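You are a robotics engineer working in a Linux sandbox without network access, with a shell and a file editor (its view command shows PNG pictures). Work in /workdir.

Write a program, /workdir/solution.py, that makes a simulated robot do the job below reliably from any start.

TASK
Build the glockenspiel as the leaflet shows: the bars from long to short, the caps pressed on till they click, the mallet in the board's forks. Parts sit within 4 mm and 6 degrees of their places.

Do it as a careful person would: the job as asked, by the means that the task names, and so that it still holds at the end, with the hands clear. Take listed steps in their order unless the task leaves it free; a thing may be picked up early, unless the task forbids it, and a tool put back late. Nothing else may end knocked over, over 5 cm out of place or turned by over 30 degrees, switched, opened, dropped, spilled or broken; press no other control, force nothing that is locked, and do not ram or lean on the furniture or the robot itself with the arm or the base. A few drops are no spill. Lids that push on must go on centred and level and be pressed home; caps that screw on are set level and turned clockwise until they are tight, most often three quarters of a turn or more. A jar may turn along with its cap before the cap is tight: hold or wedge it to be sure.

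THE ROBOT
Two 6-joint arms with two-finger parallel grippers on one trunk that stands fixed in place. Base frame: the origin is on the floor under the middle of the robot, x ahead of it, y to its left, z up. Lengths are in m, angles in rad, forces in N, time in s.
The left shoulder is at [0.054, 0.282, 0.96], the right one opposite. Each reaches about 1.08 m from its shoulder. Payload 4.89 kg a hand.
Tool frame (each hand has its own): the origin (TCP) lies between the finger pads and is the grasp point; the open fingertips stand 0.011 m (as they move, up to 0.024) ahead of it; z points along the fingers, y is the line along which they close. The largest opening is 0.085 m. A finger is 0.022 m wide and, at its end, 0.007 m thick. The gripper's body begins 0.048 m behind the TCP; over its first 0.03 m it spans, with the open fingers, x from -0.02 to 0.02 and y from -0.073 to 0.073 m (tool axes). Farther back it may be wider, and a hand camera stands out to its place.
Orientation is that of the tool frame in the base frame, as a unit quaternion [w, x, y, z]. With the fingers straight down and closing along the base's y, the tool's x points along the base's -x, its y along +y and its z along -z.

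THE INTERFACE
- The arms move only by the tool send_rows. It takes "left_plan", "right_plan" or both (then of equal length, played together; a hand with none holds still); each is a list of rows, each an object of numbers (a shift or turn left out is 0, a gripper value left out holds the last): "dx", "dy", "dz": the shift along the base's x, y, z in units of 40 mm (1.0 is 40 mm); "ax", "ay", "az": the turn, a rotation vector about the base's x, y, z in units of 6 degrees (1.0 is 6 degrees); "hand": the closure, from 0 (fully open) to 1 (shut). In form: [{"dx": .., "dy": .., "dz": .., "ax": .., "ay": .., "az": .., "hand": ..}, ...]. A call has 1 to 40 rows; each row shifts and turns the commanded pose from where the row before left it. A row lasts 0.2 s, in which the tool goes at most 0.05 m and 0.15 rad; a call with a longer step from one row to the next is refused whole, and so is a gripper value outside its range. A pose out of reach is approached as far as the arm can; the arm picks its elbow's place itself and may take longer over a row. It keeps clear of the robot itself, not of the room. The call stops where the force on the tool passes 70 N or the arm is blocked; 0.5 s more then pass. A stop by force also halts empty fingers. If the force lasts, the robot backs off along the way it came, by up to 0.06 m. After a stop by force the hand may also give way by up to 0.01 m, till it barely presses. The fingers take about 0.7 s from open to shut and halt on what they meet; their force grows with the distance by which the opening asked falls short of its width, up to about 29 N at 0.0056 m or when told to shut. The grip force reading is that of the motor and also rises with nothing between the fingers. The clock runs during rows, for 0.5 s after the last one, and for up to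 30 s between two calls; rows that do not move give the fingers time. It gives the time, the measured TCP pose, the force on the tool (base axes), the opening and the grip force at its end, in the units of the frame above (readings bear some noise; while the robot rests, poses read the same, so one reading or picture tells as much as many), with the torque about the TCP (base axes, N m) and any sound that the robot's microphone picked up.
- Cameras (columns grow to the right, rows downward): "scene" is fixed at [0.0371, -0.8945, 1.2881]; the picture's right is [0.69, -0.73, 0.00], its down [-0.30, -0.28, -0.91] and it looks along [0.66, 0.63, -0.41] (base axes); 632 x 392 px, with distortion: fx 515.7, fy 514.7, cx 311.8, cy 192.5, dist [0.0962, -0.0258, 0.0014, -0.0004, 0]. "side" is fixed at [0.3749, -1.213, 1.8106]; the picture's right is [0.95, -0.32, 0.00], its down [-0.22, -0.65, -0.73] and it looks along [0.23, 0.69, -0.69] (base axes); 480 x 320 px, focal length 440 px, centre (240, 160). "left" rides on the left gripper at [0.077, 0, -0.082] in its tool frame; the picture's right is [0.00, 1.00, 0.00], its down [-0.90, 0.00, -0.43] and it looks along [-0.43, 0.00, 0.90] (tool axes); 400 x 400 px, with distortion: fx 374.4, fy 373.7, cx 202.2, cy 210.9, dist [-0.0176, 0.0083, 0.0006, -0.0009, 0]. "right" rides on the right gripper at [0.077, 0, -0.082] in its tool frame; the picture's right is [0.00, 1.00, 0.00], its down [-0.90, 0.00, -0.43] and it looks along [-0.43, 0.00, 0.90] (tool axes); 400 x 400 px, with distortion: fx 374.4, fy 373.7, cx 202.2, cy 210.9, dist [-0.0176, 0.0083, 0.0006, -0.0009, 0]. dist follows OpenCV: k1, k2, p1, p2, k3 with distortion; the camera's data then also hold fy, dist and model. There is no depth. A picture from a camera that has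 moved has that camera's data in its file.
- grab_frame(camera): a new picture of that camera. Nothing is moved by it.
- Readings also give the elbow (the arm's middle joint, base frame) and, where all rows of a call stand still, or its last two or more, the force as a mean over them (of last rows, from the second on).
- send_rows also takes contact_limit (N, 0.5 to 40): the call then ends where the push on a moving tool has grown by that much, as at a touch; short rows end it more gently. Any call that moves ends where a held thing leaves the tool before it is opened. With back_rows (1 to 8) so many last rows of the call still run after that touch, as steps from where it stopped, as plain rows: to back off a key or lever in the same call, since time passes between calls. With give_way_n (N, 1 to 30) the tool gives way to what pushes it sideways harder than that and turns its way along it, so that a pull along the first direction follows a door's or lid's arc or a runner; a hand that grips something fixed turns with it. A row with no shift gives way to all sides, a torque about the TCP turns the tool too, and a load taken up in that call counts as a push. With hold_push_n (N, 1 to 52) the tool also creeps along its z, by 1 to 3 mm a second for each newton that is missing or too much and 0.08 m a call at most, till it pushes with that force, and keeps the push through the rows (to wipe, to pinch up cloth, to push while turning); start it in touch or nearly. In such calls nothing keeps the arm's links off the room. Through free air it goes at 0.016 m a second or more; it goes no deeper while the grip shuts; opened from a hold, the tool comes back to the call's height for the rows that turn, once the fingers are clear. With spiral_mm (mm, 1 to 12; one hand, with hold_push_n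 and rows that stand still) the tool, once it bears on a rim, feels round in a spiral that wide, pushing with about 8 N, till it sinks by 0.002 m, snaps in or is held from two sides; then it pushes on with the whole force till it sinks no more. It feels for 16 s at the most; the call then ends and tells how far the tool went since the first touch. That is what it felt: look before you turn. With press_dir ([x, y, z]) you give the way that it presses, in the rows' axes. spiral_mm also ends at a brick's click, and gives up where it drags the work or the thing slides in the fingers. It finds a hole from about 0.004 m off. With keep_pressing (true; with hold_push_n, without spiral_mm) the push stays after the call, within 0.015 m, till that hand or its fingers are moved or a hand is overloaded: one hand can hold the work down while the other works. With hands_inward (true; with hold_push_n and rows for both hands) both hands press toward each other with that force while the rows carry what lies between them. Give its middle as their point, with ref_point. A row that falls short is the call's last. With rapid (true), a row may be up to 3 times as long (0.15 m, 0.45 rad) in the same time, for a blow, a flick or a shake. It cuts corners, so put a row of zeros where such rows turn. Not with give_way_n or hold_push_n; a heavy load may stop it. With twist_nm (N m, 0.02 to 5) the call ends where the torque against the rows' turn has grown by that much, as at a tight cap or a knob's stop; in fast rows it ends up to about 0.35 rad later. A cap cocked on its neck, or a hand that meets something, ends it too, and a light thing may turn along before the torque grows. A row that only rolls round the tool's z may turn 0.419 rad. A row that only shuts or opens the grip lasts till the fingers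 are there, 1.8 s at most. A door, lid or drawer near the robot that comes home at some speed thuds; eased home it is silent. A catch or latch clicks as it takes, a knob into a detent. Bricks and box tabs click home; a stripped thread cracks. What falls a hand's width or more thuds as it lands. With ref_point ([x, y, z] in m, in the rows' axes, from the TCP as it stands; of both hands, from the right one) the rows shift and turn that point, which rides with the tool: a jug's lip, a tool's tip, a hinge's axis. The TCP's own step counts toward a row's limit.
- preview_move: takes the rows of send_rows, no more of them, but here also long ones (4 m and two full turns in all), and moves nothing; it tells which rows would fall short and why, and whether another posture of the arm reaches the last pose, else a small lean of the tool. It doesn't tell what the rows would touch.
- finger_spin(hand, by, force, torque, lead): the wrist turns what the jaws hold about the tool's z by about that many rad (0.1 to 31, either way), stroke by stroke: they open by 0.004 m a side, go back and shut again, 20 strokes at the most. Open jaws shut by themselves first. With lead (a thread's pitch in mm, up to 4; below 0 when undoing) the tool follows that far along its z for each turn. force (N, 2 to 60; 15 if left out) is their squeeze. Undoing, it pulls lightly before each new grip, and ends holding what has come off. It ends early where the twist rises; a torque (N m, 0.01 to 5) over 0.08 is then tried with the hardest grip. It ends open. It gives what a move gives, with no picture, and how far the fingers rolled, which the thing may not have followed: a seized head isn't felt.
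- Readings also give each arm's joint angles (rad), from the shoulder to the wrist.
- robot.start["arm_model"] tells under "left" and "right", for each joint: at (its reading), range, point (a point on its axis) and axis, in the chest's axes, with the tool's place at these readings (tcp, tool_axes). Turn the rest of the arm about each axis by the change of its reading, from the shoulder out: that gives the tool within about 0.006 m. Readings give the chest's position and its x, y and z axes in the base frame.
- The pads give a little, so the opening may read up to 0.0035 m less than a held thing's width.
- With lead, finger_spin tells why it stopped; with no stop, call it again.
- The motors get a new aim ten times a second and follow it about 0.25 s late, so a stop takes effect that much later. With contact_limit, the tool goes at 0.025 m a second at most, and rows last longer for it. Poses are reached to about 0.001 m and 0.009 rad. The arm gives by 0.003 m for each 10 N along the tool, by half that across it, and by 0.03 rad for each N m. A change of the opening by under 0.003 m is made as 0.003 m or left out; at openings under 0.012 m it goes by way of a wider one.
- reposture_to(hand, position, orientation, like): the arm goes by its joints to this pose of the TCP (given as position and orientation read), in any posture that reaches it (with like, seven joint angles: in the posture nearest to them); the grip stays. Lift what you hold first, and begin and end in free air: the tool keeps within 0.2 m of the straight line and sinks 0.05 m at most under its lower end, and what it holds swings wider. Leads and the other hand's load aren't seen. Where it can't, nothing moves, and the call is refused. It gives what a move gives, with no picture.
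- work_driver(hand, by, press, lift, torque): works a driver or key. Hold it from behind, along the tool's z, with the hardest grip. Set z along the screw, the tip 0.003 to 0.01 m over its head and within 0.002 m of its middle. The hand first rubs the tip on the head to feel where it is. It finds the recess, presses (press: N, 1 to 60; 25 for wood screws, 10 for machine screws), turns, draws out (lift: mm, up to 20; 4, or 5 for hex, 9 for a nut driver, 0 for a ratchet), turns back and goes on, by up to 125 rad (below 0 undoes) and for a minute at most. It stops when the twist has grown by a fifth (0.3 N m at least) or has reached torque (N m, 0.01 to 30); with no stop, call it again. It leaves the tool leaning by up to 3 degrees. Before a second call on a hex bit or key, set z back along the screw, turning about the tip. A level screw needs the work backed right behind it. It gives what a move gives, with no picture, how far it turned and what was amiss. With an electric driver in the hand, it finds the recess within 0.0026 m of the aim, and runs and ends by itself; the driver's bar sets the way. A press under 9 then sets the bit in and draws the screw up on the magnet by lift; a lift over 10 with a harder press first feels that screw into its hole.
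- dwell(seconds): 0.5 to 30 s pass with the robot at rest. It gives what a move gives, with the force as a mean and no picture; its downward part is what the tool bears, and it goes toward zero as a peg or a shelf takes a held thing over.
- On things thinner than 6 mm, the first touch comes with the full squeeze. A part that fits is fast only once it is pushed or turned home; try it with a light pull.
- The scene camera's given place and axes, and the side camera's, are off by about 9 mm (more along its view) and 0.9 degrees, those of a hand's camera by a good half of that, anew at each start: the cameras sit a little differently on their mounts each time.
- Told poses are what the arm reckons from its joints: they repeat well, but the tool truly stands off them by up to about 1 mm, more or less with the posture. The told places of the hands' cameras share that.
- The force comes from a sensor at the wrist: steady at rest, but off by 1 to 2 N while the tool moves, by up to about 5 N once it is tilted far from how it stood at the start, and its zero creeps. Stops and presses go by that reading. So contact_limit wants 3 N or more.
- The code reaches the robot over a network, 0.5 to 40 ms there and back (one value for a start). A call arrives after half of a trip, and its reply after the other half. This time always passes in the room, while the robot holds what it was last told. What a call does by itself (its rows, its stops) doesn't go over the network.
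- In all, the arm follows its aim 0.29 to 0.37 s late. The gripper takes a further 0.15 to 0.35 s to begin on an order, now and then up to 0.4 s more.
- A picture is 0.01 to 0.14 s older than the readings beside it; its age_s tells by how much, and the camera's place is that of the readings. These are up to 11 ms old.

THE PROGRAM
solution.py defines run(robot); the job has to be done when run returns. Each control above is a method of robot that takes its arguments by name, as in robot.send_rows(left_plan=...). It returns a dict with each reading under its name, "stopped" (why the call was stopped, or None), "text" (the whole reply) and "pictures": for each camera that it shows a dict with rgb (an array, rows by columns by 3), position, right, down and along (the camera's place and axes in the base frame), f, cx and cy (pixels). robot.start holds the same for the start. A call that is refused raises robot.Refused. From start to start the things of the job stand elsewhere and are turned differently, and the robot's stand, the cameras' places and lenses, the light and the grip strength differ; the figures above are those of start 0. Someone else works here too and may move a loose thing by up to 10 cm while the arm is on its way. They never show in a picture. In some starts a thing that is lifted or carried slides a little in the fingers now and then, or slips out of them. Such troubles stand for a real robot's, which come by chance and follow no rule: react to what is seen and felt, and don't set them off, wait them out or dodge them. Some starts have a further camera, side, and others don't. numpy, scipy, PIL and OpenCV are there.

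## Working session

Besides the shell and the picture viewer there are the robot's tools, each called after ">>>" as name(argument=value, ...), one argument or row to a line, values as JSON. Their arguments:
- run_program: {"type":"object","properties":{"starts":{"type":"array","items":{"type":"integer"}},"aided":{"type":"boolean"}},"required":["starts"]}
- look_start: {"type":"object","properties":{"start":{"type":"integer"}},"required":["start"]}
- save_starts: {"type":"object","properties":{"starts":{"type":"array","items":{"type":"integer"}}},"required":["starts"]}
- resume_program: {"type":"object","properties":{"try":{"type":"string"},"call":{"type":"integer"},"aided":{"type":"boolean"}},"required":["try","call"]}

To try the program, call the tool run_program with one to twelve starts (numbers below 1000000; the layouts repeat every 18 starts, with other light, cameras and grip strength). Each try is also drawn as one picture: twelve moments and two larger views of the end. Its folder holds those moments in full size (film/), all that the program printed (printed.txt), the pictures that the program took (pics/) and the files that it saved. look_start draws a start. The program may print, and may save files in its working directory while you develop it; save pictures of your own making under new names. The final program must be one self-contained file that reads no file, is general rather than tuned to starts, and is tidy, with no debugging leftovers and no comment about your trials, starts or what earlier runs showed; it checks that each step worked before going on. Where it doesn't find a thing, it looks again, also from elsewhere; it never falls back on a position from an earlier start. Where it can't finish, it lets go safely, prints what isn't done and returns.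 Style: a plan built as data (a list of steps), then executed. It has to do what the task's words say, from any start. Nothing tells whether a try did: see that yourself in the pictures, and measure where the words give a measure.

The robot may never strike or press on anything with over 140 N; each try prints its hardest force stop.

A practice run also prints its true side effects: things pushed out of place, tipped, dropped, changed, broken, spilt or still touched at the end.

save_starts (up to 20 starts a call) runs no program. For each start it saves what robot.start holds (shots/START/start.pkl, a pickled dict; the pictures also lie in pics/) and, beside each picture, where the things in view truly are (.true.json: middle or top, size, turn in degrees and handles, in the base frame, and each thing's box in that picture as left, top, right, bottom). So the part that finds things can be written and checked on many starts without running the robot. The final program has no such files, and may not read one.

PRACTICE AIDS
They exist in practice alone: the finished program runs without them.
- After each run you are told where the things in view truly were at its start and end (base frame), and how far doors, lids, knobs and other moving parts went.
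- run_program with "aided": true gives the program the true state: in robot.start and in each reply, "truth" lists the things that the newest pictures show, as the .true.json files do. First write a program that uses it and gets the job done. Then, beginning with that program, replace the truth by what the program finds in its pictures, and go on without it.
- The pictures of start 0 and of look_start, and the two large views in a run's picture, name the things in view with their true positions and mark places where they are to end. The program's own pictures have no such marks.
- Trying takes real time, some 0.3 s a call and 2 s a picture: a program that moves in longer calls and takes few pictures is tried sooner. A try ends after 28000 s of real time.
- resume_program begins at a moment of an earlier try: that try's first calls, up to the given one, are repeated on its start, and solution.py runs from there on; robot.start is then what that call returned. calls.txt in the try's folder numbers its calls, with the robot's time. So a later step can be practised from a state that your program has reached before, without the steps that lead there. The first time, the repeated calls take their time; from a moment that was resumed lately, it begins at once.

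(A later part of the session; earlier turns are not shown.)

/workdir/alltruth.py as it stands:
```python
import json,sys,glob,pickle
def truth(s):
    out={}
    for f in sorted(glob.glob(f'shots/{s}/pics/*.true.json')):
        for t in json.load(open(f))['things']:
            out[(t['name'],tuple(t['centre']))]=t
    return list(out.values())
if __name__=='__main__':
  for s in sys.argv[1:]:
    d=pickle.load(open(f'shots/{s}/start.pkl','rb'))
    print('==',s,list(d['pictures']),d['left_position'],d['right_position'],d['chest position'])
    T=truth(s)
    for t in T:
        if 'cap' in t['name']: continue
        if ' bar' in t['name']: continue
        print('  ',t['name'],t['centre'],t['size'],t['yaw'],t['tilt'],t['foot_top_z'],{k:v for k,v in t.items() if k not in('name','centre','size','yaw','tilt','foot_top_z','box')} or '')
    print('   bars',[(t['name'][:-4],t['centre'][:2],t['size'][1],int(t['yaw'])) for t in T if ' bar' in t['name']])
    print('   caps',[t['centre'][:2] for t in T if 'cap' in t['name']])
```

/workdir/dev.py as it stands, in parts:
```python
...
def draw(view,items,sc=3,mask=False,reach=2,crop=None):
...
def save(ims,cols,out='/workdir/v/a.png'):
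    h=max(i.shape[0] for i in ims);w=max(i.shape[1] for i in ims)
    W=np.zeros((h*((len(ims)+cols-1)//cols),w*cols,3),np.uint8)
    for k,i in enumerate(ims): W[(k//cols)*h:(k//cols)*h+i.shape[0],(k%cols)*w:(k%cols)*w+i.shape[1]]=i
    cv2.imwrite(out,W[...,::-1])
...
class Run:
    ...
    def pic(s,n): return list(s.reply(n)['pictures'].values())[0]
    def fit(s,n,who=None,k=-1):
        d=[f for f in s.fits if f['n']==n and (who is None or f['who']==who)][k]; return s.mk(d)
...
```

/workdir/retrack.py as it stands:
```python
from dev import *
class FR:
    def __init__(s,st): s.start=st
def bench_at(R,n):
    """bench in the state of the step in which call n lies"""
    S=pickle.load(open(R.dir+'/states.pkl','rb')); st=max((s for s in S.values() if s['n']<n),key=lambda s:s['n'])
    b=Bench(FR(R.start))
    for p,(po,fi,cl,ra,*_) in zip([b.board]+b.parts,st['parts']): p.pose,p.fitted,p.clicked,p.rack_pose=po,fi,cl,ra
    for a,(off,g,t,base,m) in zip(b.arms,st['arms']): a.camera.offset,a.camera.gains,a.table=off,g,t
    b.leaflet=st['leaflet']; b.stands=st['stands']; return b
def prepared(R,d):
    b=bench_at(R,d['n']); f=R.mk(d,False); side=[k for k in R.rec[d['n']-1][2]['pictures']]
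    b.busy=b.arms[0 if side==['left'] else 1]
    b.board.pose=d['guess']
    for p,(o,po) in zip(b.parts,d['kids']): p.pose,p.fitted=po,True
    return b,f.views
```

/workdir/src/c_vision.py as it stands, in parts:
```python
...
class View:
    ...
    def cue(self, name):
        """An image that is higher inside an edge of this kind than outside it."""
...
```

```bash
cd /workdir; n=$(grep -n "STEP fit the green rail" runs/042_start160/log.txt | head -1 | cut -d: -f1); sed -n "$n,\$p" runs/042_start160/log.txt | awk '/STEP fit the red bar/{exit}1' | grep -v -E "candidates|  track|travel .* w8[45]" | cut -c1-200 | head -70; grep -n "passed" runs/042_start160/log.txt | cut -c1-200
```

```text
STEP fit the green rail after #77
plan green rail (777.9 -297.2 719.5|y-0.1 t0.0) right lean 5 cant -0 x -1 open 32 turns 0 180 0.1s
   #78 travel r n13  t152 [ 776.9 -296.9  806.3] F [0.2, 0.2, -0.3] w32.0   
  fit confirm green rail [79] (777.9 -297.2 719.1|y0.1 t0.0) d (0.01 0.01 0.01|0.00 -0.04 0.15) sup 0.94 n257
   #80 grab r n1  t153 [ 776.8 -297.5  780.9] F [0.0, -0.2, -0.4] w32.0   
   #81 grab r n1 {'contact_limit': 5.0} t155 [ 776.2 -297.2  750.7] F [0.4, -0.1, -0.1] w32.0   
   #82 grab r n1  t156 [ 776.2 -297.2  750.7] F [0.3, -0.1, -0.3] w15.9   
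   #83 grab r n2  t157 [ 777.  -296.5  762.7] F [0.3, -0.6, -1.3] w15.9   
  fit see_held green rail [84] (778.0 -296.2 731.9|y0.5 t0.5) d (-0.44 0.07 0.79|0.05 -0.20 0.07) sup 0.96 n109
  fit see_held green rail [84] (777.9 -296.2 732.0|y0.5 t0.6) d (-0.52 0.07 0.84|0.06 -0.14 0.07) sup 0.97 n111
   #85 travel r n3  t159 [ 776.6 -296.6  813.6] F [0.2, -0.7, -0.4] w0.0 the held thing left the tool;   
TROUBLE #85 it slipped out of the fingers
turning green rail (777.8 -284.9 727.4|y-179.5 t90.0) [-0.01  1.    0.  ] right pick (777.5 -248.0 743.4|y90.5 t172.0) drop (609.6 -463.8 760.3|y174.2 t115.0) (609.6 -463.8 760.3|y174.2 t115.0) -> (60
   #112 travel r n15  t226 [ 777.8 -248.7  806.6] F [0.5, 0.0, 0.7] w52.4   
  fit confirm green rail [113] (777.8 -284.9 727.2|y-179.7 t89.9) d (-0.02 -0.17 -0.07|-0.03 -0.16 -0.01) sup 0.64 n201
  fit confirm green rail [113] (778.5 -322.2 692.0|y-179.6 t121.0) d (-0.50 -35.18 -37.29|31.10 0.02 -0.03) sup 0.90 n363
   #114 grab r n5  t229 [ 783.6 -272.2  758.5] F [2.0, 1.8, 8.5] w52.0 the force on the tool passed i {'stops so far': '1, the hardest at 82 N'} 
   #115 grab r n2 {'contact_limit': 5.0} t230 [ 783.  -271.3  758.4] F [1.8, 1.3, 5.0] w51.6 the force on the tool changed  {'stops so far': '1, the hardest at 82 N'} 
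TROUBLE #115 the fingers met something on their way to the green rail
   #116 travel r n3 {'contact_limit': 15.0} t233 [ 782.6 -272.8  806.8] F [1.2, 0.2, 2.6] w51.2  {'stops so far': '1, the hardest at 82 N'} 
turning green rail (782.7 -295.8 727.6|y-178.8 t90.0) [-0.02  1.    0.  ] right pick (782.0 -259.0 743.6|y91.2 t172.0) drop (609.8 -463.8 760.3|y174.2 t115.0) (609.8 -463.8 760.3|y174.2 t115.0) -> (60
   #143 travel r n15 {'contact_limit': 15.0} t363 [ 782.4 -258.8  806.5] F [0.1, 0.1, 0.5] w52.4  {'stops so far': '1, the hardest at 82 N'} 
  fit confirm green rail [144] (782.6 -295.9 727.4|y-178.9 t89.9) d (0.14 -0.18 -0.05|-0.04 -0.09 -0.00) sup 0.65 n203
  fit confirm green rail [144] (787.1 -332.9 692.5|y-179.4 t120.6) d (-3.77 -34.82 -37.18|30.60 -0.32 0.77) sup 0.87 n349
   #145 grab r n5 {'contact_limit': 15.0} t366 [ 785.1 -276.8  760.2] F [0.5, 1.4, 5.6] w42.3 the force on the tool changed  {'stops so far': '1, the hardest at 82 N'} 
   #146 grab r n2 {'contact_limit': 5.0} t367 [ 785.  -276.8  758.8] F [0.4, 0.1, 3.6] w52.0 the force on the tool changed  {'stops so far': '1, the hardest at 82 N'} 
TROUBLE #146 the fingers met something on their way to the green rail
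   #147 travel r n3 {'contact_limit': 15.0} t370 [ 784.9 -276.7  807.4] F [0.7, 0.3, 0.9] w52.0  {'stops so far': '1, the hardest at 82 N'} 
turning green rail (788.2 -297.3 727.2|y-178.9 t90.0) [-0.02  1.    0.  ] right pick (787.5 -260.5 743.3|y91.1 t172.0) drop (609.8 -463.8 760.3|y174.2 t115.0) (609.8 -463.8 760.3|y174.2 t115.0) -> (60
   #174 travel r n15 {'contact_limit': 15.0} t499 [ 787.9 -260.   807.6] F [0.5, -0.4, 0.2] w52.0  {'stops so far': '1, the hardest at 82 N'} 
  fit confirm green rail [175] (788.4 -297.6 727.0|y-179.1 t90.0) d (-0.20 -0.18 -0.30|-0.03 -0.15 0.01) sup 0.66 n210
  fit confirm green rail [175] (787.6 -323.6 707.0|y-173.2 t121.9) d (1.17 -19.98 -26.02|31.76 3.61 -9.11) sup 0.71 n280
   #176 grab r n1 {'contact_limit': 15.0} t502 [ 787.6 -260.7  772.7] F [0.8, 0.2, 0.6] w52.0  {'stops so far': '1, the hardest at 82 N'} 
   #177 grab r n1 {'contact_limit': 5.0} t504 [ 787.5 -260.9  743.3] F [1.5, -0.2, 0.6] w52.0  {'stops so far': '1, the hardest at 82 N'} 
   #178 grab r n1  t506 [ 788.  -260.8  744.2] F [0.0, -0.2, 3.6] w36.0  {'stops so far': '1, the hardest at 82 N'} 
   #179 grab r n1 {'contact_limit': 15.0} t507 [ 787.8 -261.2  753.7] F [0.8, -0.2, 0.0] w36.0  {'stops so far': '1, the hardest at 82 N'} 
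   #180 turn_over r n5 {'contact_limit': 15.0} t511 [ 787.8 -261.3  824.8] F [1.1, -0.3, 0.0] w36.0  {'stops so far': '1, the hardest at 82 N'} 
   #181 travel r n40 {'contact_limit': 15.0} t520 [ 640.  -428.5  836.1] F [1.3, 1.5, -0.7] w36.0  {'stops so far': '1, the hardest at 82 N'} 
   #182 travel r n12 {'contact_limit': 15.0} t525 [ 610.2 -462.8  786.2] F [1.4, 1.0, 0.0] w36.0  {'stops so far': '1, the hardest at 82 N'} 
   #183 set_down r n1 {'contact_limit': 5.0} t527 [ 609.4 -463.9  762. ] F [1.2, 1.8, 1.8] w36.0 the force on the tool changed  {'stops so far': '1, the hardest at 82 N'} 
   #184 release r n1  t528 [ 609.5 -463.8  761.9] F [1.4, 1.7, 0.9] w43.6  {'stops so far': '1, the hardest at 82 N'} 
   #185 release r n4 {'contact_limit': 15.0} t531 [ 609.4 -463.7  812.1] F [1.4, 1.8, 0.2] w43.6  {'stops so far': '1, the hardest at 82 N'} 
plan green rail (606.7 -463.1 719.6|y84.0 t0.0) right lean 5 cant -0 x -1 open 32 turns 180 180 0.2s
   #192 travel r n11 {'contact_limit': 15.0} t558 [ 607.2 -461.1  805.5] F [0.9, -0.1, 0.3] w32.4  {'stops so far': '1, the hardest at 82 N'} 
  fit confirm green rail [193] (605.7 -463.3 719.2|y-96.0 t0.0) d (0.26 -0.97 0.04|-0.00 -0.03 -0.06) sup 0.96 n258
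   #194 grab r n1 {'contact_limit': 15.0} t560 [ 605.4 -462.6  781.4] F [1.0, -0.3, 0.7] w32.4  {'stops so far': '1, the hardest at 82 N'} 
   #195 grab r n1 {'contact_limit': 5.0} t562 [ 606.1 -461.7  751.3] F [1.1, -0.3, 0.3] w32.4  {'stops so far': '1, the hardest at 82 N'} 
   #196 grab r n1  t563 [ 606.  -461.7  751.2] F [1.1, -0.3, 0.7] w15.9  {'stops so far': '1, the hardest at 82 N'} 
   #197 grab r n1 {'contact_limit': 15.0} t564 [ 605.8 -461.8  762.5] F [1.1, -0.6, -0.9] w15.9  {'stops so far': '1, the hardest at 82 N'} 
  fit see_held green rail [198] (605.6 -463.2 731.0|y-96.0 t0.4) d (-0.17 0.07 0.57|-0.01 -0.35 0.06) sup 0.92 n104
  fit see_held green rail [198] (605.6 -462.5 731.5|y-96.0 t0.5) d (-0.88 0.04 1.05|0.02 -0.51 0.04) sup 0.95 n108
   #199 travel r n3 {'contact_limit': 15.0} t567 [ 605.5 -461.7  813.9] F [1.2, -0.2, -0.6] w15.9  {'stops so far': '1, the hardest at 82 N'} 
   #200 travel r n40 {'contact_limit': 15.0} t576 [ 681.9 -346.4  846.1] F [0.9, -1.0, -1.2] w15.9  {'stops so far': '1, the hardest at 82 N'} 
   #201 travel r n40 {'contact_limit': 15.0} t585 [ 757.5 -229.5  877.2] F [0.8, -1.0, -1.3] w15.9  {'stops so far': '1, the hardest at 82 N'} 
   #202 travel r n5 {'contact_limit': 15.0} t587 [ 765.7 -218.8  880.8] F [0.7, -1.2, -1.6] w15.9  {'stops so far': '1, the hardest at 82 N'} 
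  fit see_held green rail [203] (766.4 -218.1 850.1|y92.5 t1.1) d (-0.56 -0.76 0.73|0.30 0.89 0.04) sup 0.98 n106
  fit see_held green rail [203] (766.4 -218.1 850.1|y92.5 t1.1) d (-0.55 -0.75 0.72|0.32 0.90 0.04) sup 0.98 n106
   #204 travel r n15 {'contact_limit': 15.0} t594 [756.7 -79.9 806.4] F [1.3, -1.1, -1.3] w15.9  {'stops so far': '1, the hardest at 82 N'} 
   #205 settle r n2 {'contact_limit': 15.0} t596 [757.5 -79.  781. ] F [0.9, -0.7, -1.1] w15.9  {'stops so far': '1, the hardest at 82 N'} 
   #206 settle r n4 {'contact_limit': 15.0} t597 [757.1 -79.5 781.1] F [1.1, -0.8, -1.2] w15.9  {'stops so far': '1, the hardest at 82 N'} 
   #207 settle r n4 {'contact_limit': 15.0} t599 [757.  -79.5 780.3] F [0.6, -1.1, -0.9] w15.9  {'stops so far': '1, the hardest at 82 N'} 
  fit see_held green rail [208] (758.0 -78.5 749.7|y92.4 t0.1) d (-0.39 -0.05 0.09|0.07 0.13 -0.02) sup 0.96 n104
  fit see_held green rail [208] (758.0 -78.5 749.7|y92.4 t0.1) d (-0.39 -0.06 0.09|0.07 0.14 -0.02) sup 0.96 n104
   #209 lower r n1 {'contact_limit': 5.0} t601 [757.2 -79.7 760.4] F [1.0, -0.9, 0.4] w15.9  {'stops so far': '1, the hardest at 82 N'} 
  fit see_held green rail [210] (758.2 -78.2 729.5|y92.4 t0.1) d (0.76 -0.03 -0.30|0.02 -0.44 -0.01) sup 0.94 n103
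  fit see_held green rail [210] (758.2 -78.2 729.5|y92.4 t0.1) d (0.78 -0.03 -0.30|0.02 -0.47 -0.01) sup 0.95 n105
   #211 release r n1  t603 [757.1 -79.6 759.5] F [1.0, -1.0, -0.2] w23.2  {'stops so far': '1, the hardest at 82 N'} 
   #212 release r n4 {'contact_limit': 15.0} t606 [756.9 -79.9 809.3] F [0.7, -0.9, -1.5] w23.2  {'stops so far': '1, the hardest at 82 N'} 
  seated green rail [213] (-0.00 0.00 -0.00|-0.00 -0.00 -0.00) sup 0.96 n245
  seated green rail [213] (-0.82 0.10 -0.82|-0.11 -0.31 -0.09) sup 0.97 n253
385:   #114 grab r n5  t229 [ 783.6 -272.2  758.5] F [2.0, 1.8, 8.5] w52.0 the force on the tool passed i {'stops so far': '1, the hardest at 82 N'} 
```

```bash
cd /workdir && cat > t74.py <<'E'
from dev import *
r=Run('042_start160'); ims=[]
for n,k in ((113,0),(113,1)):
    f=r.fit(n,'confirm',k); ims.append(draw(f.views[0],[(f.outline,f.pose)],2,mask=True))
ims.append(cv2.resize(r.pic(113)['rgb'],None,fx=2,fy=2,interpolation=cv2.INTER_CUBIC))
ims.append(cv2.cvtColor(cv2.resize(np.uint8(255*np.clip(f.views[0].cue('thin green'),0,1)),None,fx=2,fy=2),cv2.COLOR_GRAY2RGB))
save(ims,2)
E
python3 t74.py; cat src/c_vision.py
```

```text
# ---------------------------------------------------------------- pictures

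# Hue (degrees), its half range, and the saturations over which a pixel comes to count as that colour.
COLOURS = {
    "red": (-2, 13, 0.25, 0.45), "orange": (22, 9, 0.45, 0.62), "yellow": (54, 13, 0.12, 0.28),
    "green": (130, 28, 0.18, 0.32), "teal": (180, 18, 0.2, 0.38), "blue": (222, 16, 0.28, 0.45),
    "purple": (273, 18, 0.18, 0.32), "pink": (318, 29, 0.07, 0.17), "wood": (36, 19, 0.12, 0.27),
}


def ramp(values, low, high):
    return np.clip((values - low) / (high - low), 0, 1)


def grey_balance(pictures):
    """Channel gains that make the greyish parts of these pictures grey."""
    pixels = np.vstack([picture["rgb"][::3, ::3].reshape(-1, 3) for picture in pictures]).astype(np.float32)
    pixels = pixels[(pixels.min(1) > 50) & (pixels.max(1) < 245)]
    gains = np.ones(3, np.float32)
    for limit in (0.25, 0.15, 0.1):
        scaled = pixels * gains
        grey = pixels[np.ptp(scaled, axis=1) < limit * scaled.max(1)]
        if len(grey):
            middle = np.median(grey / grey.mean(1, keepdims=True), axis=0)
            gains = 1 / middle
    return gains


@dataclass
class Camera:
    """What is learnt about a camera: its true pose relative to the told one, and its colour cast."""
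    offset: np.ndarray = field(default_factory=pose)
    gains: np.ndarray = field(default_factory=lambda: np.ones(3, np.float32))


class View:
    """A picture. `free` masks the pixels that nothing close to the lens hides."""

    def __init__(self, picture, camera):
        self.picture, self.camera = picture, camera
        self.told = told_pose(picture)
        self.focal = np.array([picture["f"], picture.get("fy", picture["f"])])
        self.middle = np.array([picture["cx"], picture["cy"]])
        self.dist = picture.get("dist", np.zeros(5))
        self.free = np.ones(picture["rgb"].shape[:2], np.float32)
        self.cues = {}

    @property
    def pose(self):
        return self.told @ self.camera.offset

    @property
    def eye(self):
        return self.pose[:3, 3]

    def project(self, points):
        """Pixels of points in the base frame; far outside the picture for those not ahead of the lens."""
        local = apply(inverse(self.pose), points)
        flat = np.clip(local[..., :2] / np.maximum(local[..., 2:], 1e-4), -1.2, 1.2)
        x, y = flat[..., 0], flat[..., 1]
        k1, k2, p1, p2, k3 = self.dist
        r2 = x * x + y * y
        radial = 1 + r2 * (k1 + r2 * (k2 + r2 * k3))
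        bent = np.stack([x * radial + 2 * p1 * x * y + p2 * (r2 + 2 * x * x),
                         y * radial + p1 * (r2 + 2 * y * y) + 2 * p2 * x * y], -1)
        return bent * self.focal + self.middle

    def rays(self, pixels):
        """Directions in the base frame along which these pixels look."""
        flat = (pixels - self.middle) / self.focal
        flat /= 1 + self.dist[0] * np.sum(flat ** 2, axis=1, keepdims=True)
        return unit(np.c_[flat, np.ones(len(flat))]) @ self.pose[:3, :3].T

    def behind(self, room):
        """This view, less the pixels that these boxes hide."""
        rows, columns = self.free.shape
        pixels = np.stack(np.meshgrid(np.arange(0.5, columns, 2), np.arange(0.5, rows, 2)), -1)
        mask = hidden(self.eye + self.rays(pixels.reshape(-1, 2)), self.eye, room).reshape(pixels.shape[:2])
        view = copy(self)
        view.free = self.free * (1 - cv2.resize(cv2.dilate(np.uint8(mask), np.ones((3, 3))), (columns, rows)))
        return view

    @cached_property
    def rgb(self):
        return np.float32(self.picture["rgb"]) / 255 * self.camera.gains

    @cached_property
    def linear(self):
        """The picture in linear light, in which blurred edges keep their places."""
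        return self.rgb ** 2.2

    @cached_property
    def hsv(self):
        levelled = np.minimum(self.rgb, self.camera.gains.min())  # what is overexposed has no colour cast
        return cv2.split(cv2.cvtColor(cv2.GaussianBlur(levelled, (0, 0), 0.7), cv2.COLOR_RGB2HSV))

    @cached_property
    def gradient(self):
        """How fast the logarithm of each colour changes, along the rows and the columns."""
        image = np.log(cv2.GaussianBlur(self.rgb, (0, 0), 0.9) + 0.05)
        return [cv2.Sobel(image, -1, *order) / 8 for order in ((1, 0), (0, 1))]

    def cue(self, name):
        """An image that is higher inside an edge of this kind than outside it."""
        if name not in self.cues:
            hue, saturation, value = self.hsv
            if name in COLOURS:
                middle, half, low, high = COLOURS[name]
                off = np.abs((hue - middle + 180) % 360 - 180)
                image = ramp(half - off, -4, 4) * ramp(saturation, low, high) * ramp(value, 0.04, 0.1)
            elif name.startswith("not "):
                image = 1 - self.cue(name[4:])
            elif name.startswith("thin "):
                red, green, _ = cv2.split(np.log(cv2.GaussianBlur(self.rgb, (0, 0), 0.7) + 0.05))
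                tinge = red - green if name == "thin red" else green - red
                ridge = cv2.morphologyEx(tinge, cv2.MORPH_TOPHAT, np.ones((7, 7)))
                image = np.maximum(self.cue(name[5:]), ramp(ridge, 0.03, 0.13))
            elif name == "warm":  # wood is lighter than the table, so what is overexposed counts too
                red, _, blue = cv2.split(cv2.GaussianBlur(self.rgb, (0, 0), 0.7) + 0.02)
                glare = ramp(cv2.dilate(red, np.ones((3, 3))) / self.camera.gains[0], 0.87, 0.97)
                image = np.maximum(2.5 * np.log(red / blue), 1.8 * glare - 1)
            elif name == "sheen":
                image = ramp(self.linear.min(2) / np.clip(np.median(self.linear), 0.02, 0.33), 0.4, 0.8)
            elif name == "black":
                shade = value / (cv2.medianBlur(np.uint8(np.clip(value, 0, 1) * 255), 61) / 255 + 0.01)
                image = ramp(-shade, -0.8, -0.3) * ramp(-saturation * shade, -0.27, -0.17)
            else:
                image = -1.5 * np.log(value + 0.04)
            self.cues[name] = image.astype(np.float32)
        return self.cues[name]


def told_pose(picture):
    matrix = pose(picture["position"])
    matrix[:3, :3] = Rotation.from_matrix(np.array([picture[k] for k in ("right", "down", "along")]).T).as_matrix()
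    return matrix


def sample(image, pixels):
    """The image's values at a two-dimensional array of pixels; 0 outside it."""
    return cv2.remap(image, pixels.astype(np.float32), None, cv2.INTER_LINEAR)


# ---------------------------------------------------------------- fitting outlines to pictures

def find_edges(view, pixels, normals, cue, reach):
    """How far out along each normal the edge lies (pixels), whether one is there, and whether it could be seen."""
    steps = np.arange(-reach - 2, reach + 2.01, 0.5)
    track = pixels[:, None] + steps[None, :, None] * normals[:, None]
    sideways = normals[:, None, ::-1] * (1, -1)

    def profile(image):
        return sum(sample(image, track + k * sideways) for k in (-1, 0, 1)) / 3

    colour, inside, clear = profile(view.linear), profile(view.cue(cue)), sample(view.free, track) > 0.99
    change = np.linalg.norm(colour[:, 2:] - colour[:, :-2], axis=2)
    strength = change[:, 3:-3]
    contrast, drop = 3.5 * strength / (colour.mean(2)[:, 4:-4] + 0.02), inside[:, 1:-7] - inside[:, 7:-1]
    if cue == "any":
        drop = contrast
    elif cue in COLOURS and reach <= 5:  # the edge stays where a sheen washes the colour out or the ground shares it
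        own = np.maximum(inside, profile(view.cue("sheen")))[:, 1:-7]
        drop = np.maximum(drop, own * np.minimum(contrast, 0.6))
    steps = steps[4:-4]
    usable = clear[:, :-8] & clear[:, 8:]
    score = usable * np.clip(drop, 0, 1) * strength ** 0.3 * np.exp(-0.5 * (steps / reach) ** 2)
    rows, best = np.arange(len(pixels)), score.argmax(1)
    around = np.arange(-2, 3)
    weights = change[rows[:, None], best[:, None] + 3 + around] ** 3 + 1e-9
    offset = steps[best] + 0.5 * weights @ around / weights.sum(1)
    visible = usable[:, len(steps) // 2]
    return offset, visible & (drop[rows, best] > 0.25) & (score[rows, best] > 0), visible


@dataclass
class Sighting:
    """The edges of one outline that were found in one view."""
    points: np.ndarray
    normals: np.ndarray
    pixels: np.ndarray
    weights: np.ndarray
    visible: float

    def misses(self, view, frame):
        return np.sum((self.pixels - view.project(apply(frame, self.points))) * self.normals, axis=1)

    def hits(self, view, frame):
        """The weights of the edges that lie on the outline, within about a pixel or half a millimetre."""
        half_mm = 0.5 * MM * view.focal[0] / np.linalg.norm(apply(frame, self.points) - view.eye, axis=1)
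        return self.weights[np.abs(self.misses(view, frame)) < np.maximum(1.2, half_mm)]

    def slopes(self, view, frame):
        """How the outline moves across its edges with small moves of the part and of the camera."""
        places = apply(frame, self.points)
        at = view.project(places)
        slope = np.stack([np.sum((view.project(places + 1e-5 * axis) - at) * self.normals, axis=1)
                          for axis in np.eye(3)], axis=1) / 1e-5
        by_part, by_camera = slope @ frame[:3, :3], -slope @ view.pose[:3, :3]
        return (np.c_[by_part, np.cross(self.points, by_part)],
                np.c_[by_camera, np.cross(apply(inverse(view.pose), places), by_camera)])


def sight(view, outline, frame, reach):
    """Seek the outline's edges within `reach` pixels; those with no cue of their own only from close by."""
    eye = apply(inverse(frame), view.eye)
    by_cue = {}
    for shape in outline:
        for *edge, cue in shape.edges(eye):
            if len(edge[0]) and (cue != "any" or reach <= 5):
                by_cue.setdefault(cue, []).append(edge)
    found, visible_weight = [(np.zeros((0, 3)), np.zeros((0, 2)), np.zeros((0, 2)), np.zeros(0))], 0
    for cue, edges in by_cue.items():
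        points, directions, outwards = (np.vstack(column) for column in zip(*edges))
        pixels = view.project(apply(frame, points))
        along = view.project(apply(frame, points + 1e-4 * directions)) - pixels
        outward = view.project(apply(frame, points + 1e-4 * outwards)) - pixels
        normals = unit(along)[:, ::-1] * (1, -1)
        normals *= np.sign(np.sum(normals * outward, axis=1))[:, None]
        offset, there, visible = find_edges(view, pixels, normals, cue, reach)
        weights = np.minimum(1, np.linalg.norm(along, axis=1) * EDGE_STEP / 1e-4 / 5)
        found.append([column[there] for column in (points, normals, pixels + offset[:, None] * normals, weights)])
        visible_weight += weights[visible].sum()
    return Sighting(*(np.concatenate(column) for column in zip(*found)), visible_weight)


def slack(shift, turn):
    """How far a pose may be off along and about its own axes (one standard deviation; mm and degrees)."""
    return np.r_[mm(*shift), np.multiply(turn, DEG)]


def difference(guess, actual):
    between = inverse(guess) @ actual
    return np.r_[between[:3, 3], turn_of(between)]


@dataclass(eq=False)
class Fit:
    """An outline whose pose is to be measured in some views. With a parent, the guess is in the parent's frame."""
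    outline: list
    guess: np.ndarray
    slack: np.ndarray
    views: list
    parent: "Fit" = None
    pose: np.ndarray = None
    count: int = 0
    found: float = 0.0
    visible: float = 0.0

    @property
    def expected(self):
        return self.parent.pose @ self.guess if self.parent else self.guess

    @property
    def off(self):
        return difference(self.expected, self.pose)

    @property
    def support(self):
        """The share of the visible outline along which an edge was found."""
        return self.found / max(1e-9, self.visible)

    def good(self, support=0.72, count=15):
        return self.support >= support and self.count >= count


def in_frame(frame):
    """The matrix that tells a small shift and turn in the axes of this frame."""
    back = inverse(frame)
    return np.block([[back[:3, :3], np.cross(back[:3, 3], back[:3, :3].T).T], [np.zeros((3, 3)), back[:3, :3]]])


CAMERA_SLACK = slack((5, 5, 5), (0.6, 0.6, 0.6))


def solve(fits, reaches=(8, 5, 3, 2), camera=None):
    """Fit the poses, and with them the camera's offset if a camera is given, by robust least squares."""
    size = 6 * len(fits) + 6
    columns = dict(zip([*fits, None], np.arange(size).reshape(-1, 6)))

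    def add(misses, weights, slopes):
        chosen, slope = np.concatenate([columns[fit] for fit in slopes]), np.hstack(list(slopes.values()))
        normal[np.ix_(chosen, chosen)] += slope.T @ (slope * weights[:, None])
        pull[chosen] += slope.T @ (weights * misses)

    for fit in fits:
        fit.pose = fit.expected if fit.pose is None else fit.pose
        fit.count = fit.found = fit.visible = 0
    for reach in reaches:
        seen = [(fit, view, sight(view, fit.outline, fit.pose, reach)) for fit in fits for view in fit.views]
        for scale in (reach, reach / 2, reach / 3):
            normal, pull = np.zeros((size, size)), np.zeros(size)
            if camera:
                add(-difference(np.eye(4), camera.offset), CAMERA_SLACK ** -2, {None: np.eye(6)})
            else:
                add(np.zeros(6), np.full(6, 1e18), {None: np.eye(6)})
            for fit in fits:
                by_parent = {fit.parent: -in_frame(fit.guess)} if fit.parent else {}
                add(-fit.off, fit.slack ** -2, {fit: np.eye(6), **by_parent})
            for fit, view, sighting in seen:
                if len(sighting.points):
                    misses = sighting.misses(view, fit.pose)
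                    add(misses, sighting.weights / (1 + (misses / scale) ** 2) ** 2,
                        dict(zip((fit, None), sighting.slopes(view, fit.pose))))
            steps = np.linalg.solve(normal, pull).reshape(-1, 2, 3)
            for fit, step in zip(fits, steps):
                fit.pose = fit.pose @ pose(*step)
            if camera:
                camera.offset = camera.offset @ pose(*steps[-1])
    for fit, view, sighting in seen:
        hits = sighting.hits(view, fit.pose)
        fit.count += len(hits)
        fit.found += hits.sum()
        fit.visible += sighting.visible
    return fits


def measure(outline, guess, spread, views, reaches=(8, 5, 3, 2)):
    return solve([Fit(outline, guess, spread, views)], reaches)[0]
```

View /workdir/v/a.png

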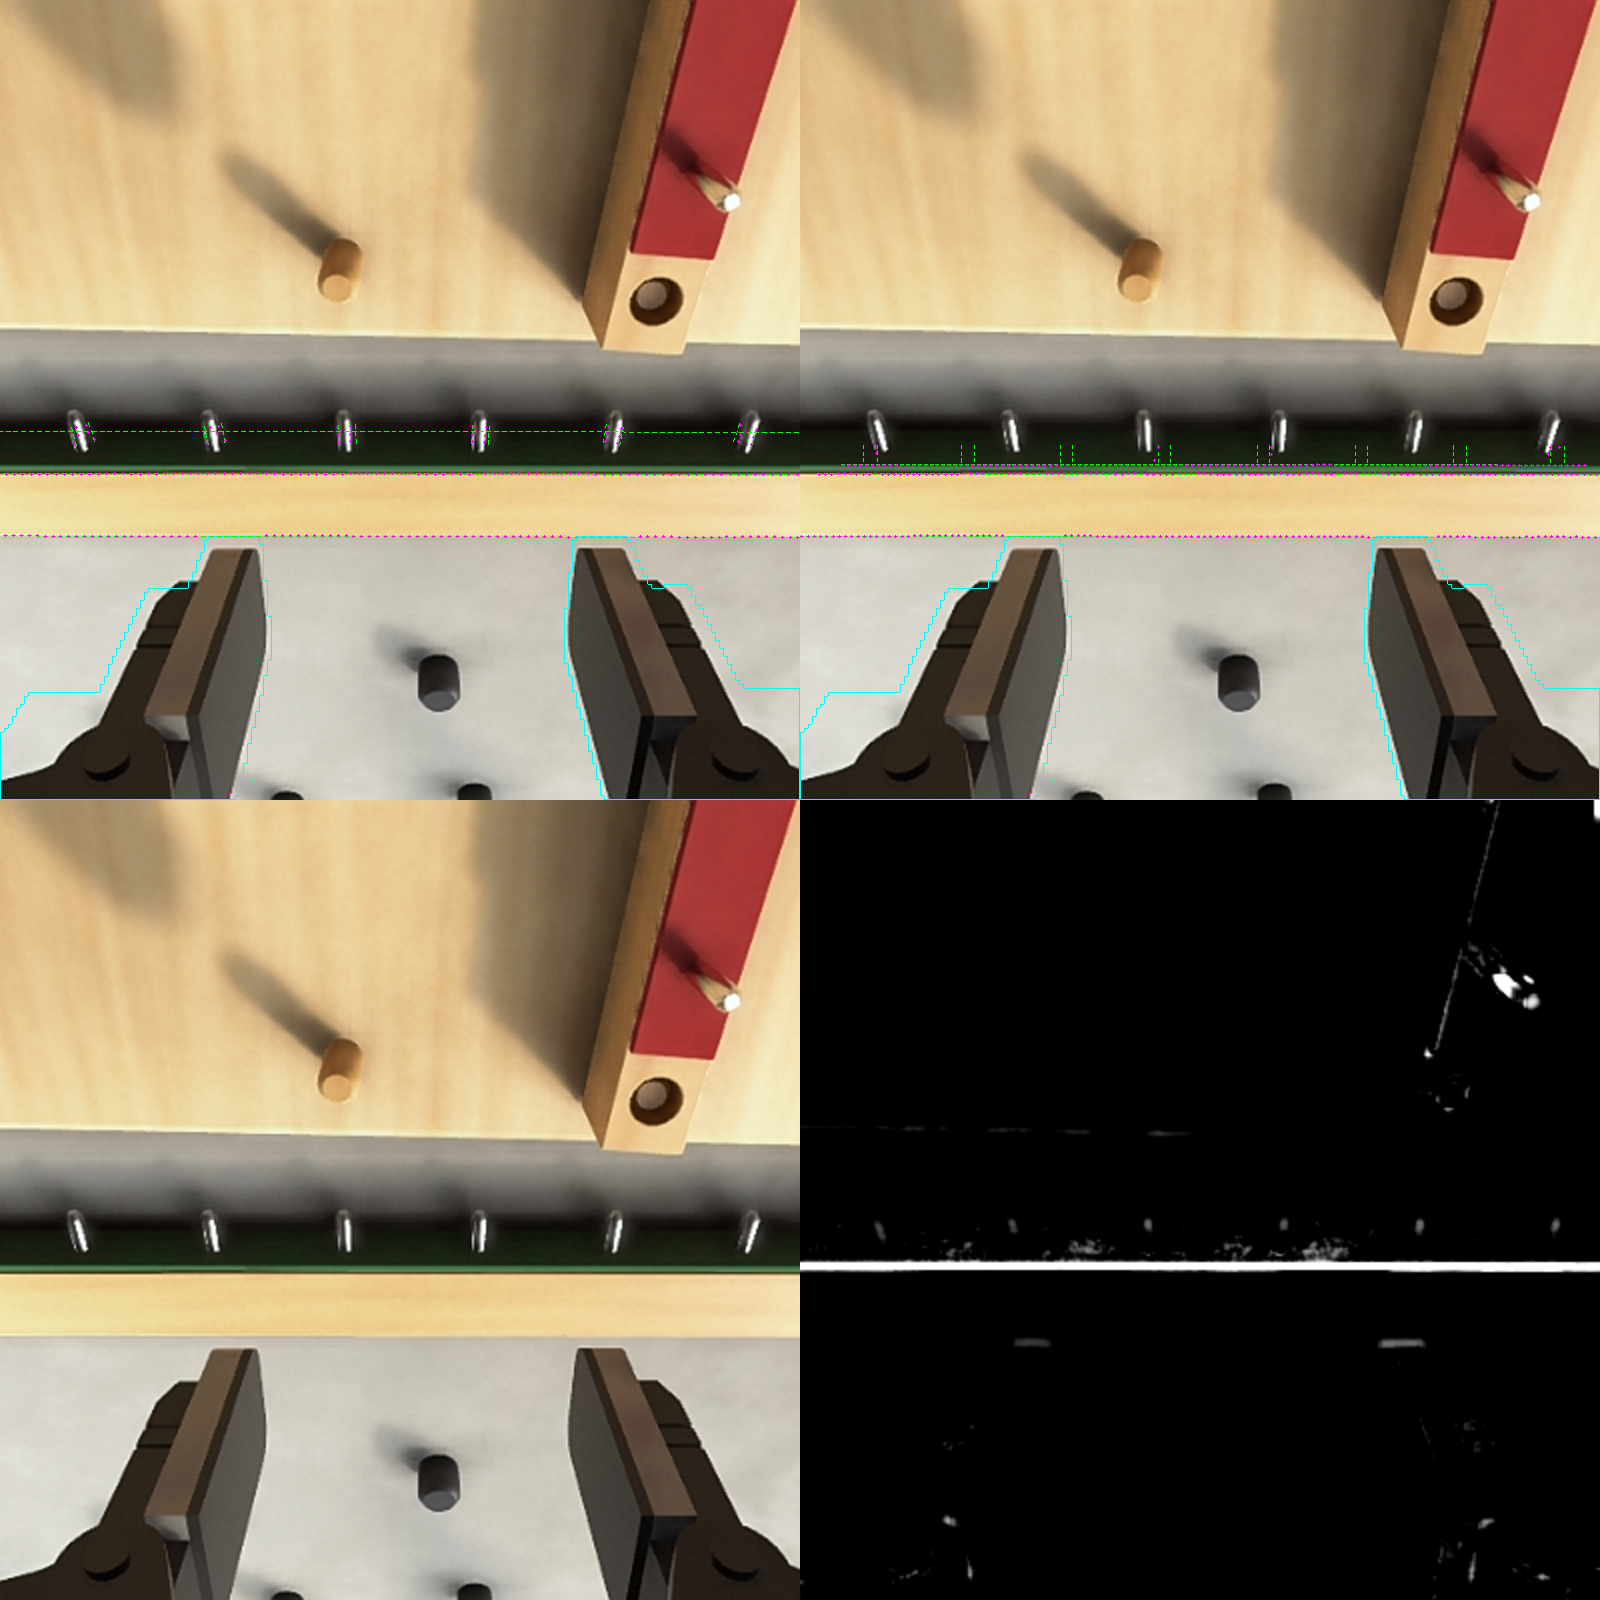

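```bash
cd /workdir && grep -n "class Flank" -B2 -A22 src/a_kit.py; grep -h "fit confirm .* rail .*t8[5-9]\|fit confirm .* rail .*t9[0-9]\|fit confirm .* rail .*t1[0-9][0-9]" runs/0[234]*/log.txt | cut -c1-150
```

```text
217-
218-@dataclass
219:class Flank:
220-    """The side of a rail that has fallen over, its y axis up: the wood's edges, and the felt as a thin line."""
221-    felt_cue: str
222-
223-    def edges(self, eye):
224-        brow = -7.5 if eye[2] > FELT_TOP * MM else 7.5
225-        yield line(mm(-126, brow, FELT_TOP), mm(126, brow, FELT_TOP), UP, self.felt_cue)
226-        yield line(mm(-126, 8, 20), mm(126, 8, 20), -UP, self.felt_cue)
227-        yield line(mm(-146, 8, 0), mm(146, 8, 0), -UP, "any")
228-        for end in (-1, 1):
229-            yield line(mm(end * 147, 8, 1), mm(end * 147, 8, 19), (end, 0, 0), "any")
230-
231-
232-@dataclass
233-class Drum:
234-    """The silhouette of a dark cylinder with rounded edges. An end that faces the eye may be lit."""
235-    radius: float
236-    height: float
237-    rounding: float
238-
239-    def edges(self, eye):
240-        low, high = UP * self.rounding, UP * (self.height - self.rounding)
241-        yield from Rod(low, high, self.radius, "dark").edges(eye)
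  fit confirm red rail [27] (749.9 -126.5 727.5|y-17.3 t90.0) d (0.54 0.26 -0.67|-0.03 0.05 0.00) sup 0.91 n310
  fit confirm red rail [58] (692.6 -130.0 727.3|y-17.1 t89.9) d (-0.14 0.09 -1.11|-0.05 0.02 0.01) sup 0.88 n299
  fit confirm red rail [58] (692.4 -130.1 727.3|y-17.3 t89.3) d (-0.17 0.00 0.14|-0.66 -0.20 0.28) sup 0.86 n289
  fit confirm red rail [93] (791.9 -370.8 728.2|y178.4 t89.9) d (-0.41 0.40 -0.39|-0.08 0.16 0.00) sup 0.88 n304
  fit confirm red rail [93] (791.7 -369.5 729.2|y178.1 t88.3) d (0.24 1.05 1.24|-1.57 -0.27 0.30) sup 0.89 n309
  fit confirm green rail [180] (771.2 -220.5 727.6|y-153.9 t89.9) d (-0.68 -0.14 -0.47|-0.05 0.16 0.01) sup 0.79 n244
  fit confirm green rail [180] (770.8 -220.3 727.7|y-154.8 t88.8) d (0.24 0.04 0.37|-1.15 -0.98 1.25) sup 0.82 n255
  fit confirm green rail [113] (777.8 -284.9 727.2|y-179.7 t89.9) d (-0.02 -0.17 -0.07|-0.03 -0.16 -0.01) sup 0.64 n201
  fit confirm green rail [113] (778.5 -322.2 692.0|y-179.6 t121.0) d (-0.50 -35.18 -37.29|31.10 0.02 -0.03) sup 0.90 n363
  fit confirm green rail [144] (782.6 -295.9 727.4|y-178.9 t89.9) d (0.14 -0.18 -0.05|-0.04 -0.09 -0.00) sup 0.65 n203
  fit confirm green rail [144] (787.1 -332.9 692.5|y-179.4 t120.6) d (-3.77 -34.82 -37.18|30.60 -0.32 0.77) sup 0.87 n349
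  fit confirm green rail [175] (788.4 -297.6 727.0|y-179.1 t90.0) d (-0.20 -0.18 -0.30|-0.03 -0.15 0.01) sup 0.66 n210
  fit confirm green rail [175] (787.6 -323.6 707.0|y-173.2 t121.9) d (1.17 -19.98 -26.02|31.76 3.61 -9.11) sup 0.71 n280
```

```bash
cd /workdir && cat tstock.py; grep -l "^turning .* rail" runs/0[234]*/log.txt; grep -h "^turning .* rail" runs/0[234]*/log.txt | cut -c1-70
```

```text
# replay take_stock on recorded views: python3 tstock.py RUN[:k] ...
from retrack import *
from alltruth import truth
import time
def stock_views(R,b,k):
    ds=[d for d in R.fits if d['who']=='track' and len(d['views'])==4 and not any(0 for _ in ())]
    # a take_stock is a track with >=3 views directly after a long series of pictures
    out=[]
    L=open(R.dir+'/log.txt').read().split('\n')
    import re
    for d in R.fits:
        if d['who']!='track': continue
        n=d['n']; m=n; calls=[]
        while m>0:
            name,kw,r=R.rec[m-1]
            if name=='grab_frame': calls.append(m)
            elif any(f['n']==m for f in R.fits): break
            if name=='grab_frame' and m!=n and any(f['n']==m for f in R.fits): calls.pop(); break
            m-=1
        if len(calls)>=9: out.append((n,sorted(calls)))
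    return out
def views_of(R,b,calls):
    vs=[]
    for c in calls:
        side=list(R.rec[c-1][2]['pictures'])[0]
        if side=='scene': continue
        vs.append(mkview(R.pic(c),b.arms[side=='right'].camera))
    return vs
if __name__=='__main__':
  for a in sys.argv[1:]:
    name,k=(a.split(':')+['0'])[:2]; R=Run(name); S=stock_views(R,None,0); n,calls=S[int(k)]
    b=bench_at(R,n); b.busy=b.arms[0]
    if int(k)==0: calls=calls[-12:]
    vs=views_of(R,b,calls)
    for p in b.parts:
        if p.fitted and p.pose is None: p.pose=b.goal(p)
    b.tour=lambda arm,looks,c,vs=vs,b=b: vs if arm is b.arms[0] else []
    t=time.process_time(); b.take_stock(); t=time.process_time()-t
    T=[x for x in truth(int(R.dir.split('start')[-1])%18) if x['name']=='pin cap']
    out=[]
    for c in b.caps:
        if c.fitted: continue
        if c.pose is None: out.append('None'); continue
        e=min(apart(apply(c.pose,CAP_MIDDLE),np.array(x['centre'])) for x in T)*1000
        out.append("%.0f,%.0f"%tuple(c.pose[:2,3]*1000)+("" if tilt_of(c.pose)<.1 and abs(c.pose[2,3]-.72)<.004 else fmt(c.pose)))
    print(a,len(S),n,len(vs),'%.1fs'%t,'missing',[p.name for p in b.parts if p.pose is None and p.kind!='cap'],' '.join(out))
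    for t in truth(int(R.dir.split('start')[-1])%18):
        nm=t['name'].replace('felted ',''); p=[p for p in b.parts if p.name==nm]
        if p and p[0].pose is not None and not p[0].fitted and apart(p[0].pose[:3,3],np.array(t['centre']))>0.006: print('   OFF',nm,t['centre'],fmt(p[0].pose))
runs/027_start103/log.txt
runs/039_start152/log.txt
runs/039_start155/log.txt
runs/042_start160/log.txt
turning red rail (749.2 -127.0 727.3|y-17.3 t90.0) [-0.3  -0.95  0.  ]
turning red rail (692.4 -131.1 727.2|y-17.1 t90.0) [-0.29 -0.96  0.  ]
turning red rail (791.5 -370.4 727.8|y178.2 t90.0) [0.03 1.   0.  ] ri
turning green rail (770.4 -220.4 727.8|y-154.0 t90.0) [-0.44  0.9   0.
turning green rail (777.8 -284.9 727.4|y-179.5 t90.0) [-0.01  1.    0.
turning green rail (782.7 -295.8 727.6|y-178.8 t90.0) [-0.02  1.    0.
turning green rail (788.2 -297.3 727.2|y-178.9 t90.0) [-0.02  1.    0.
```

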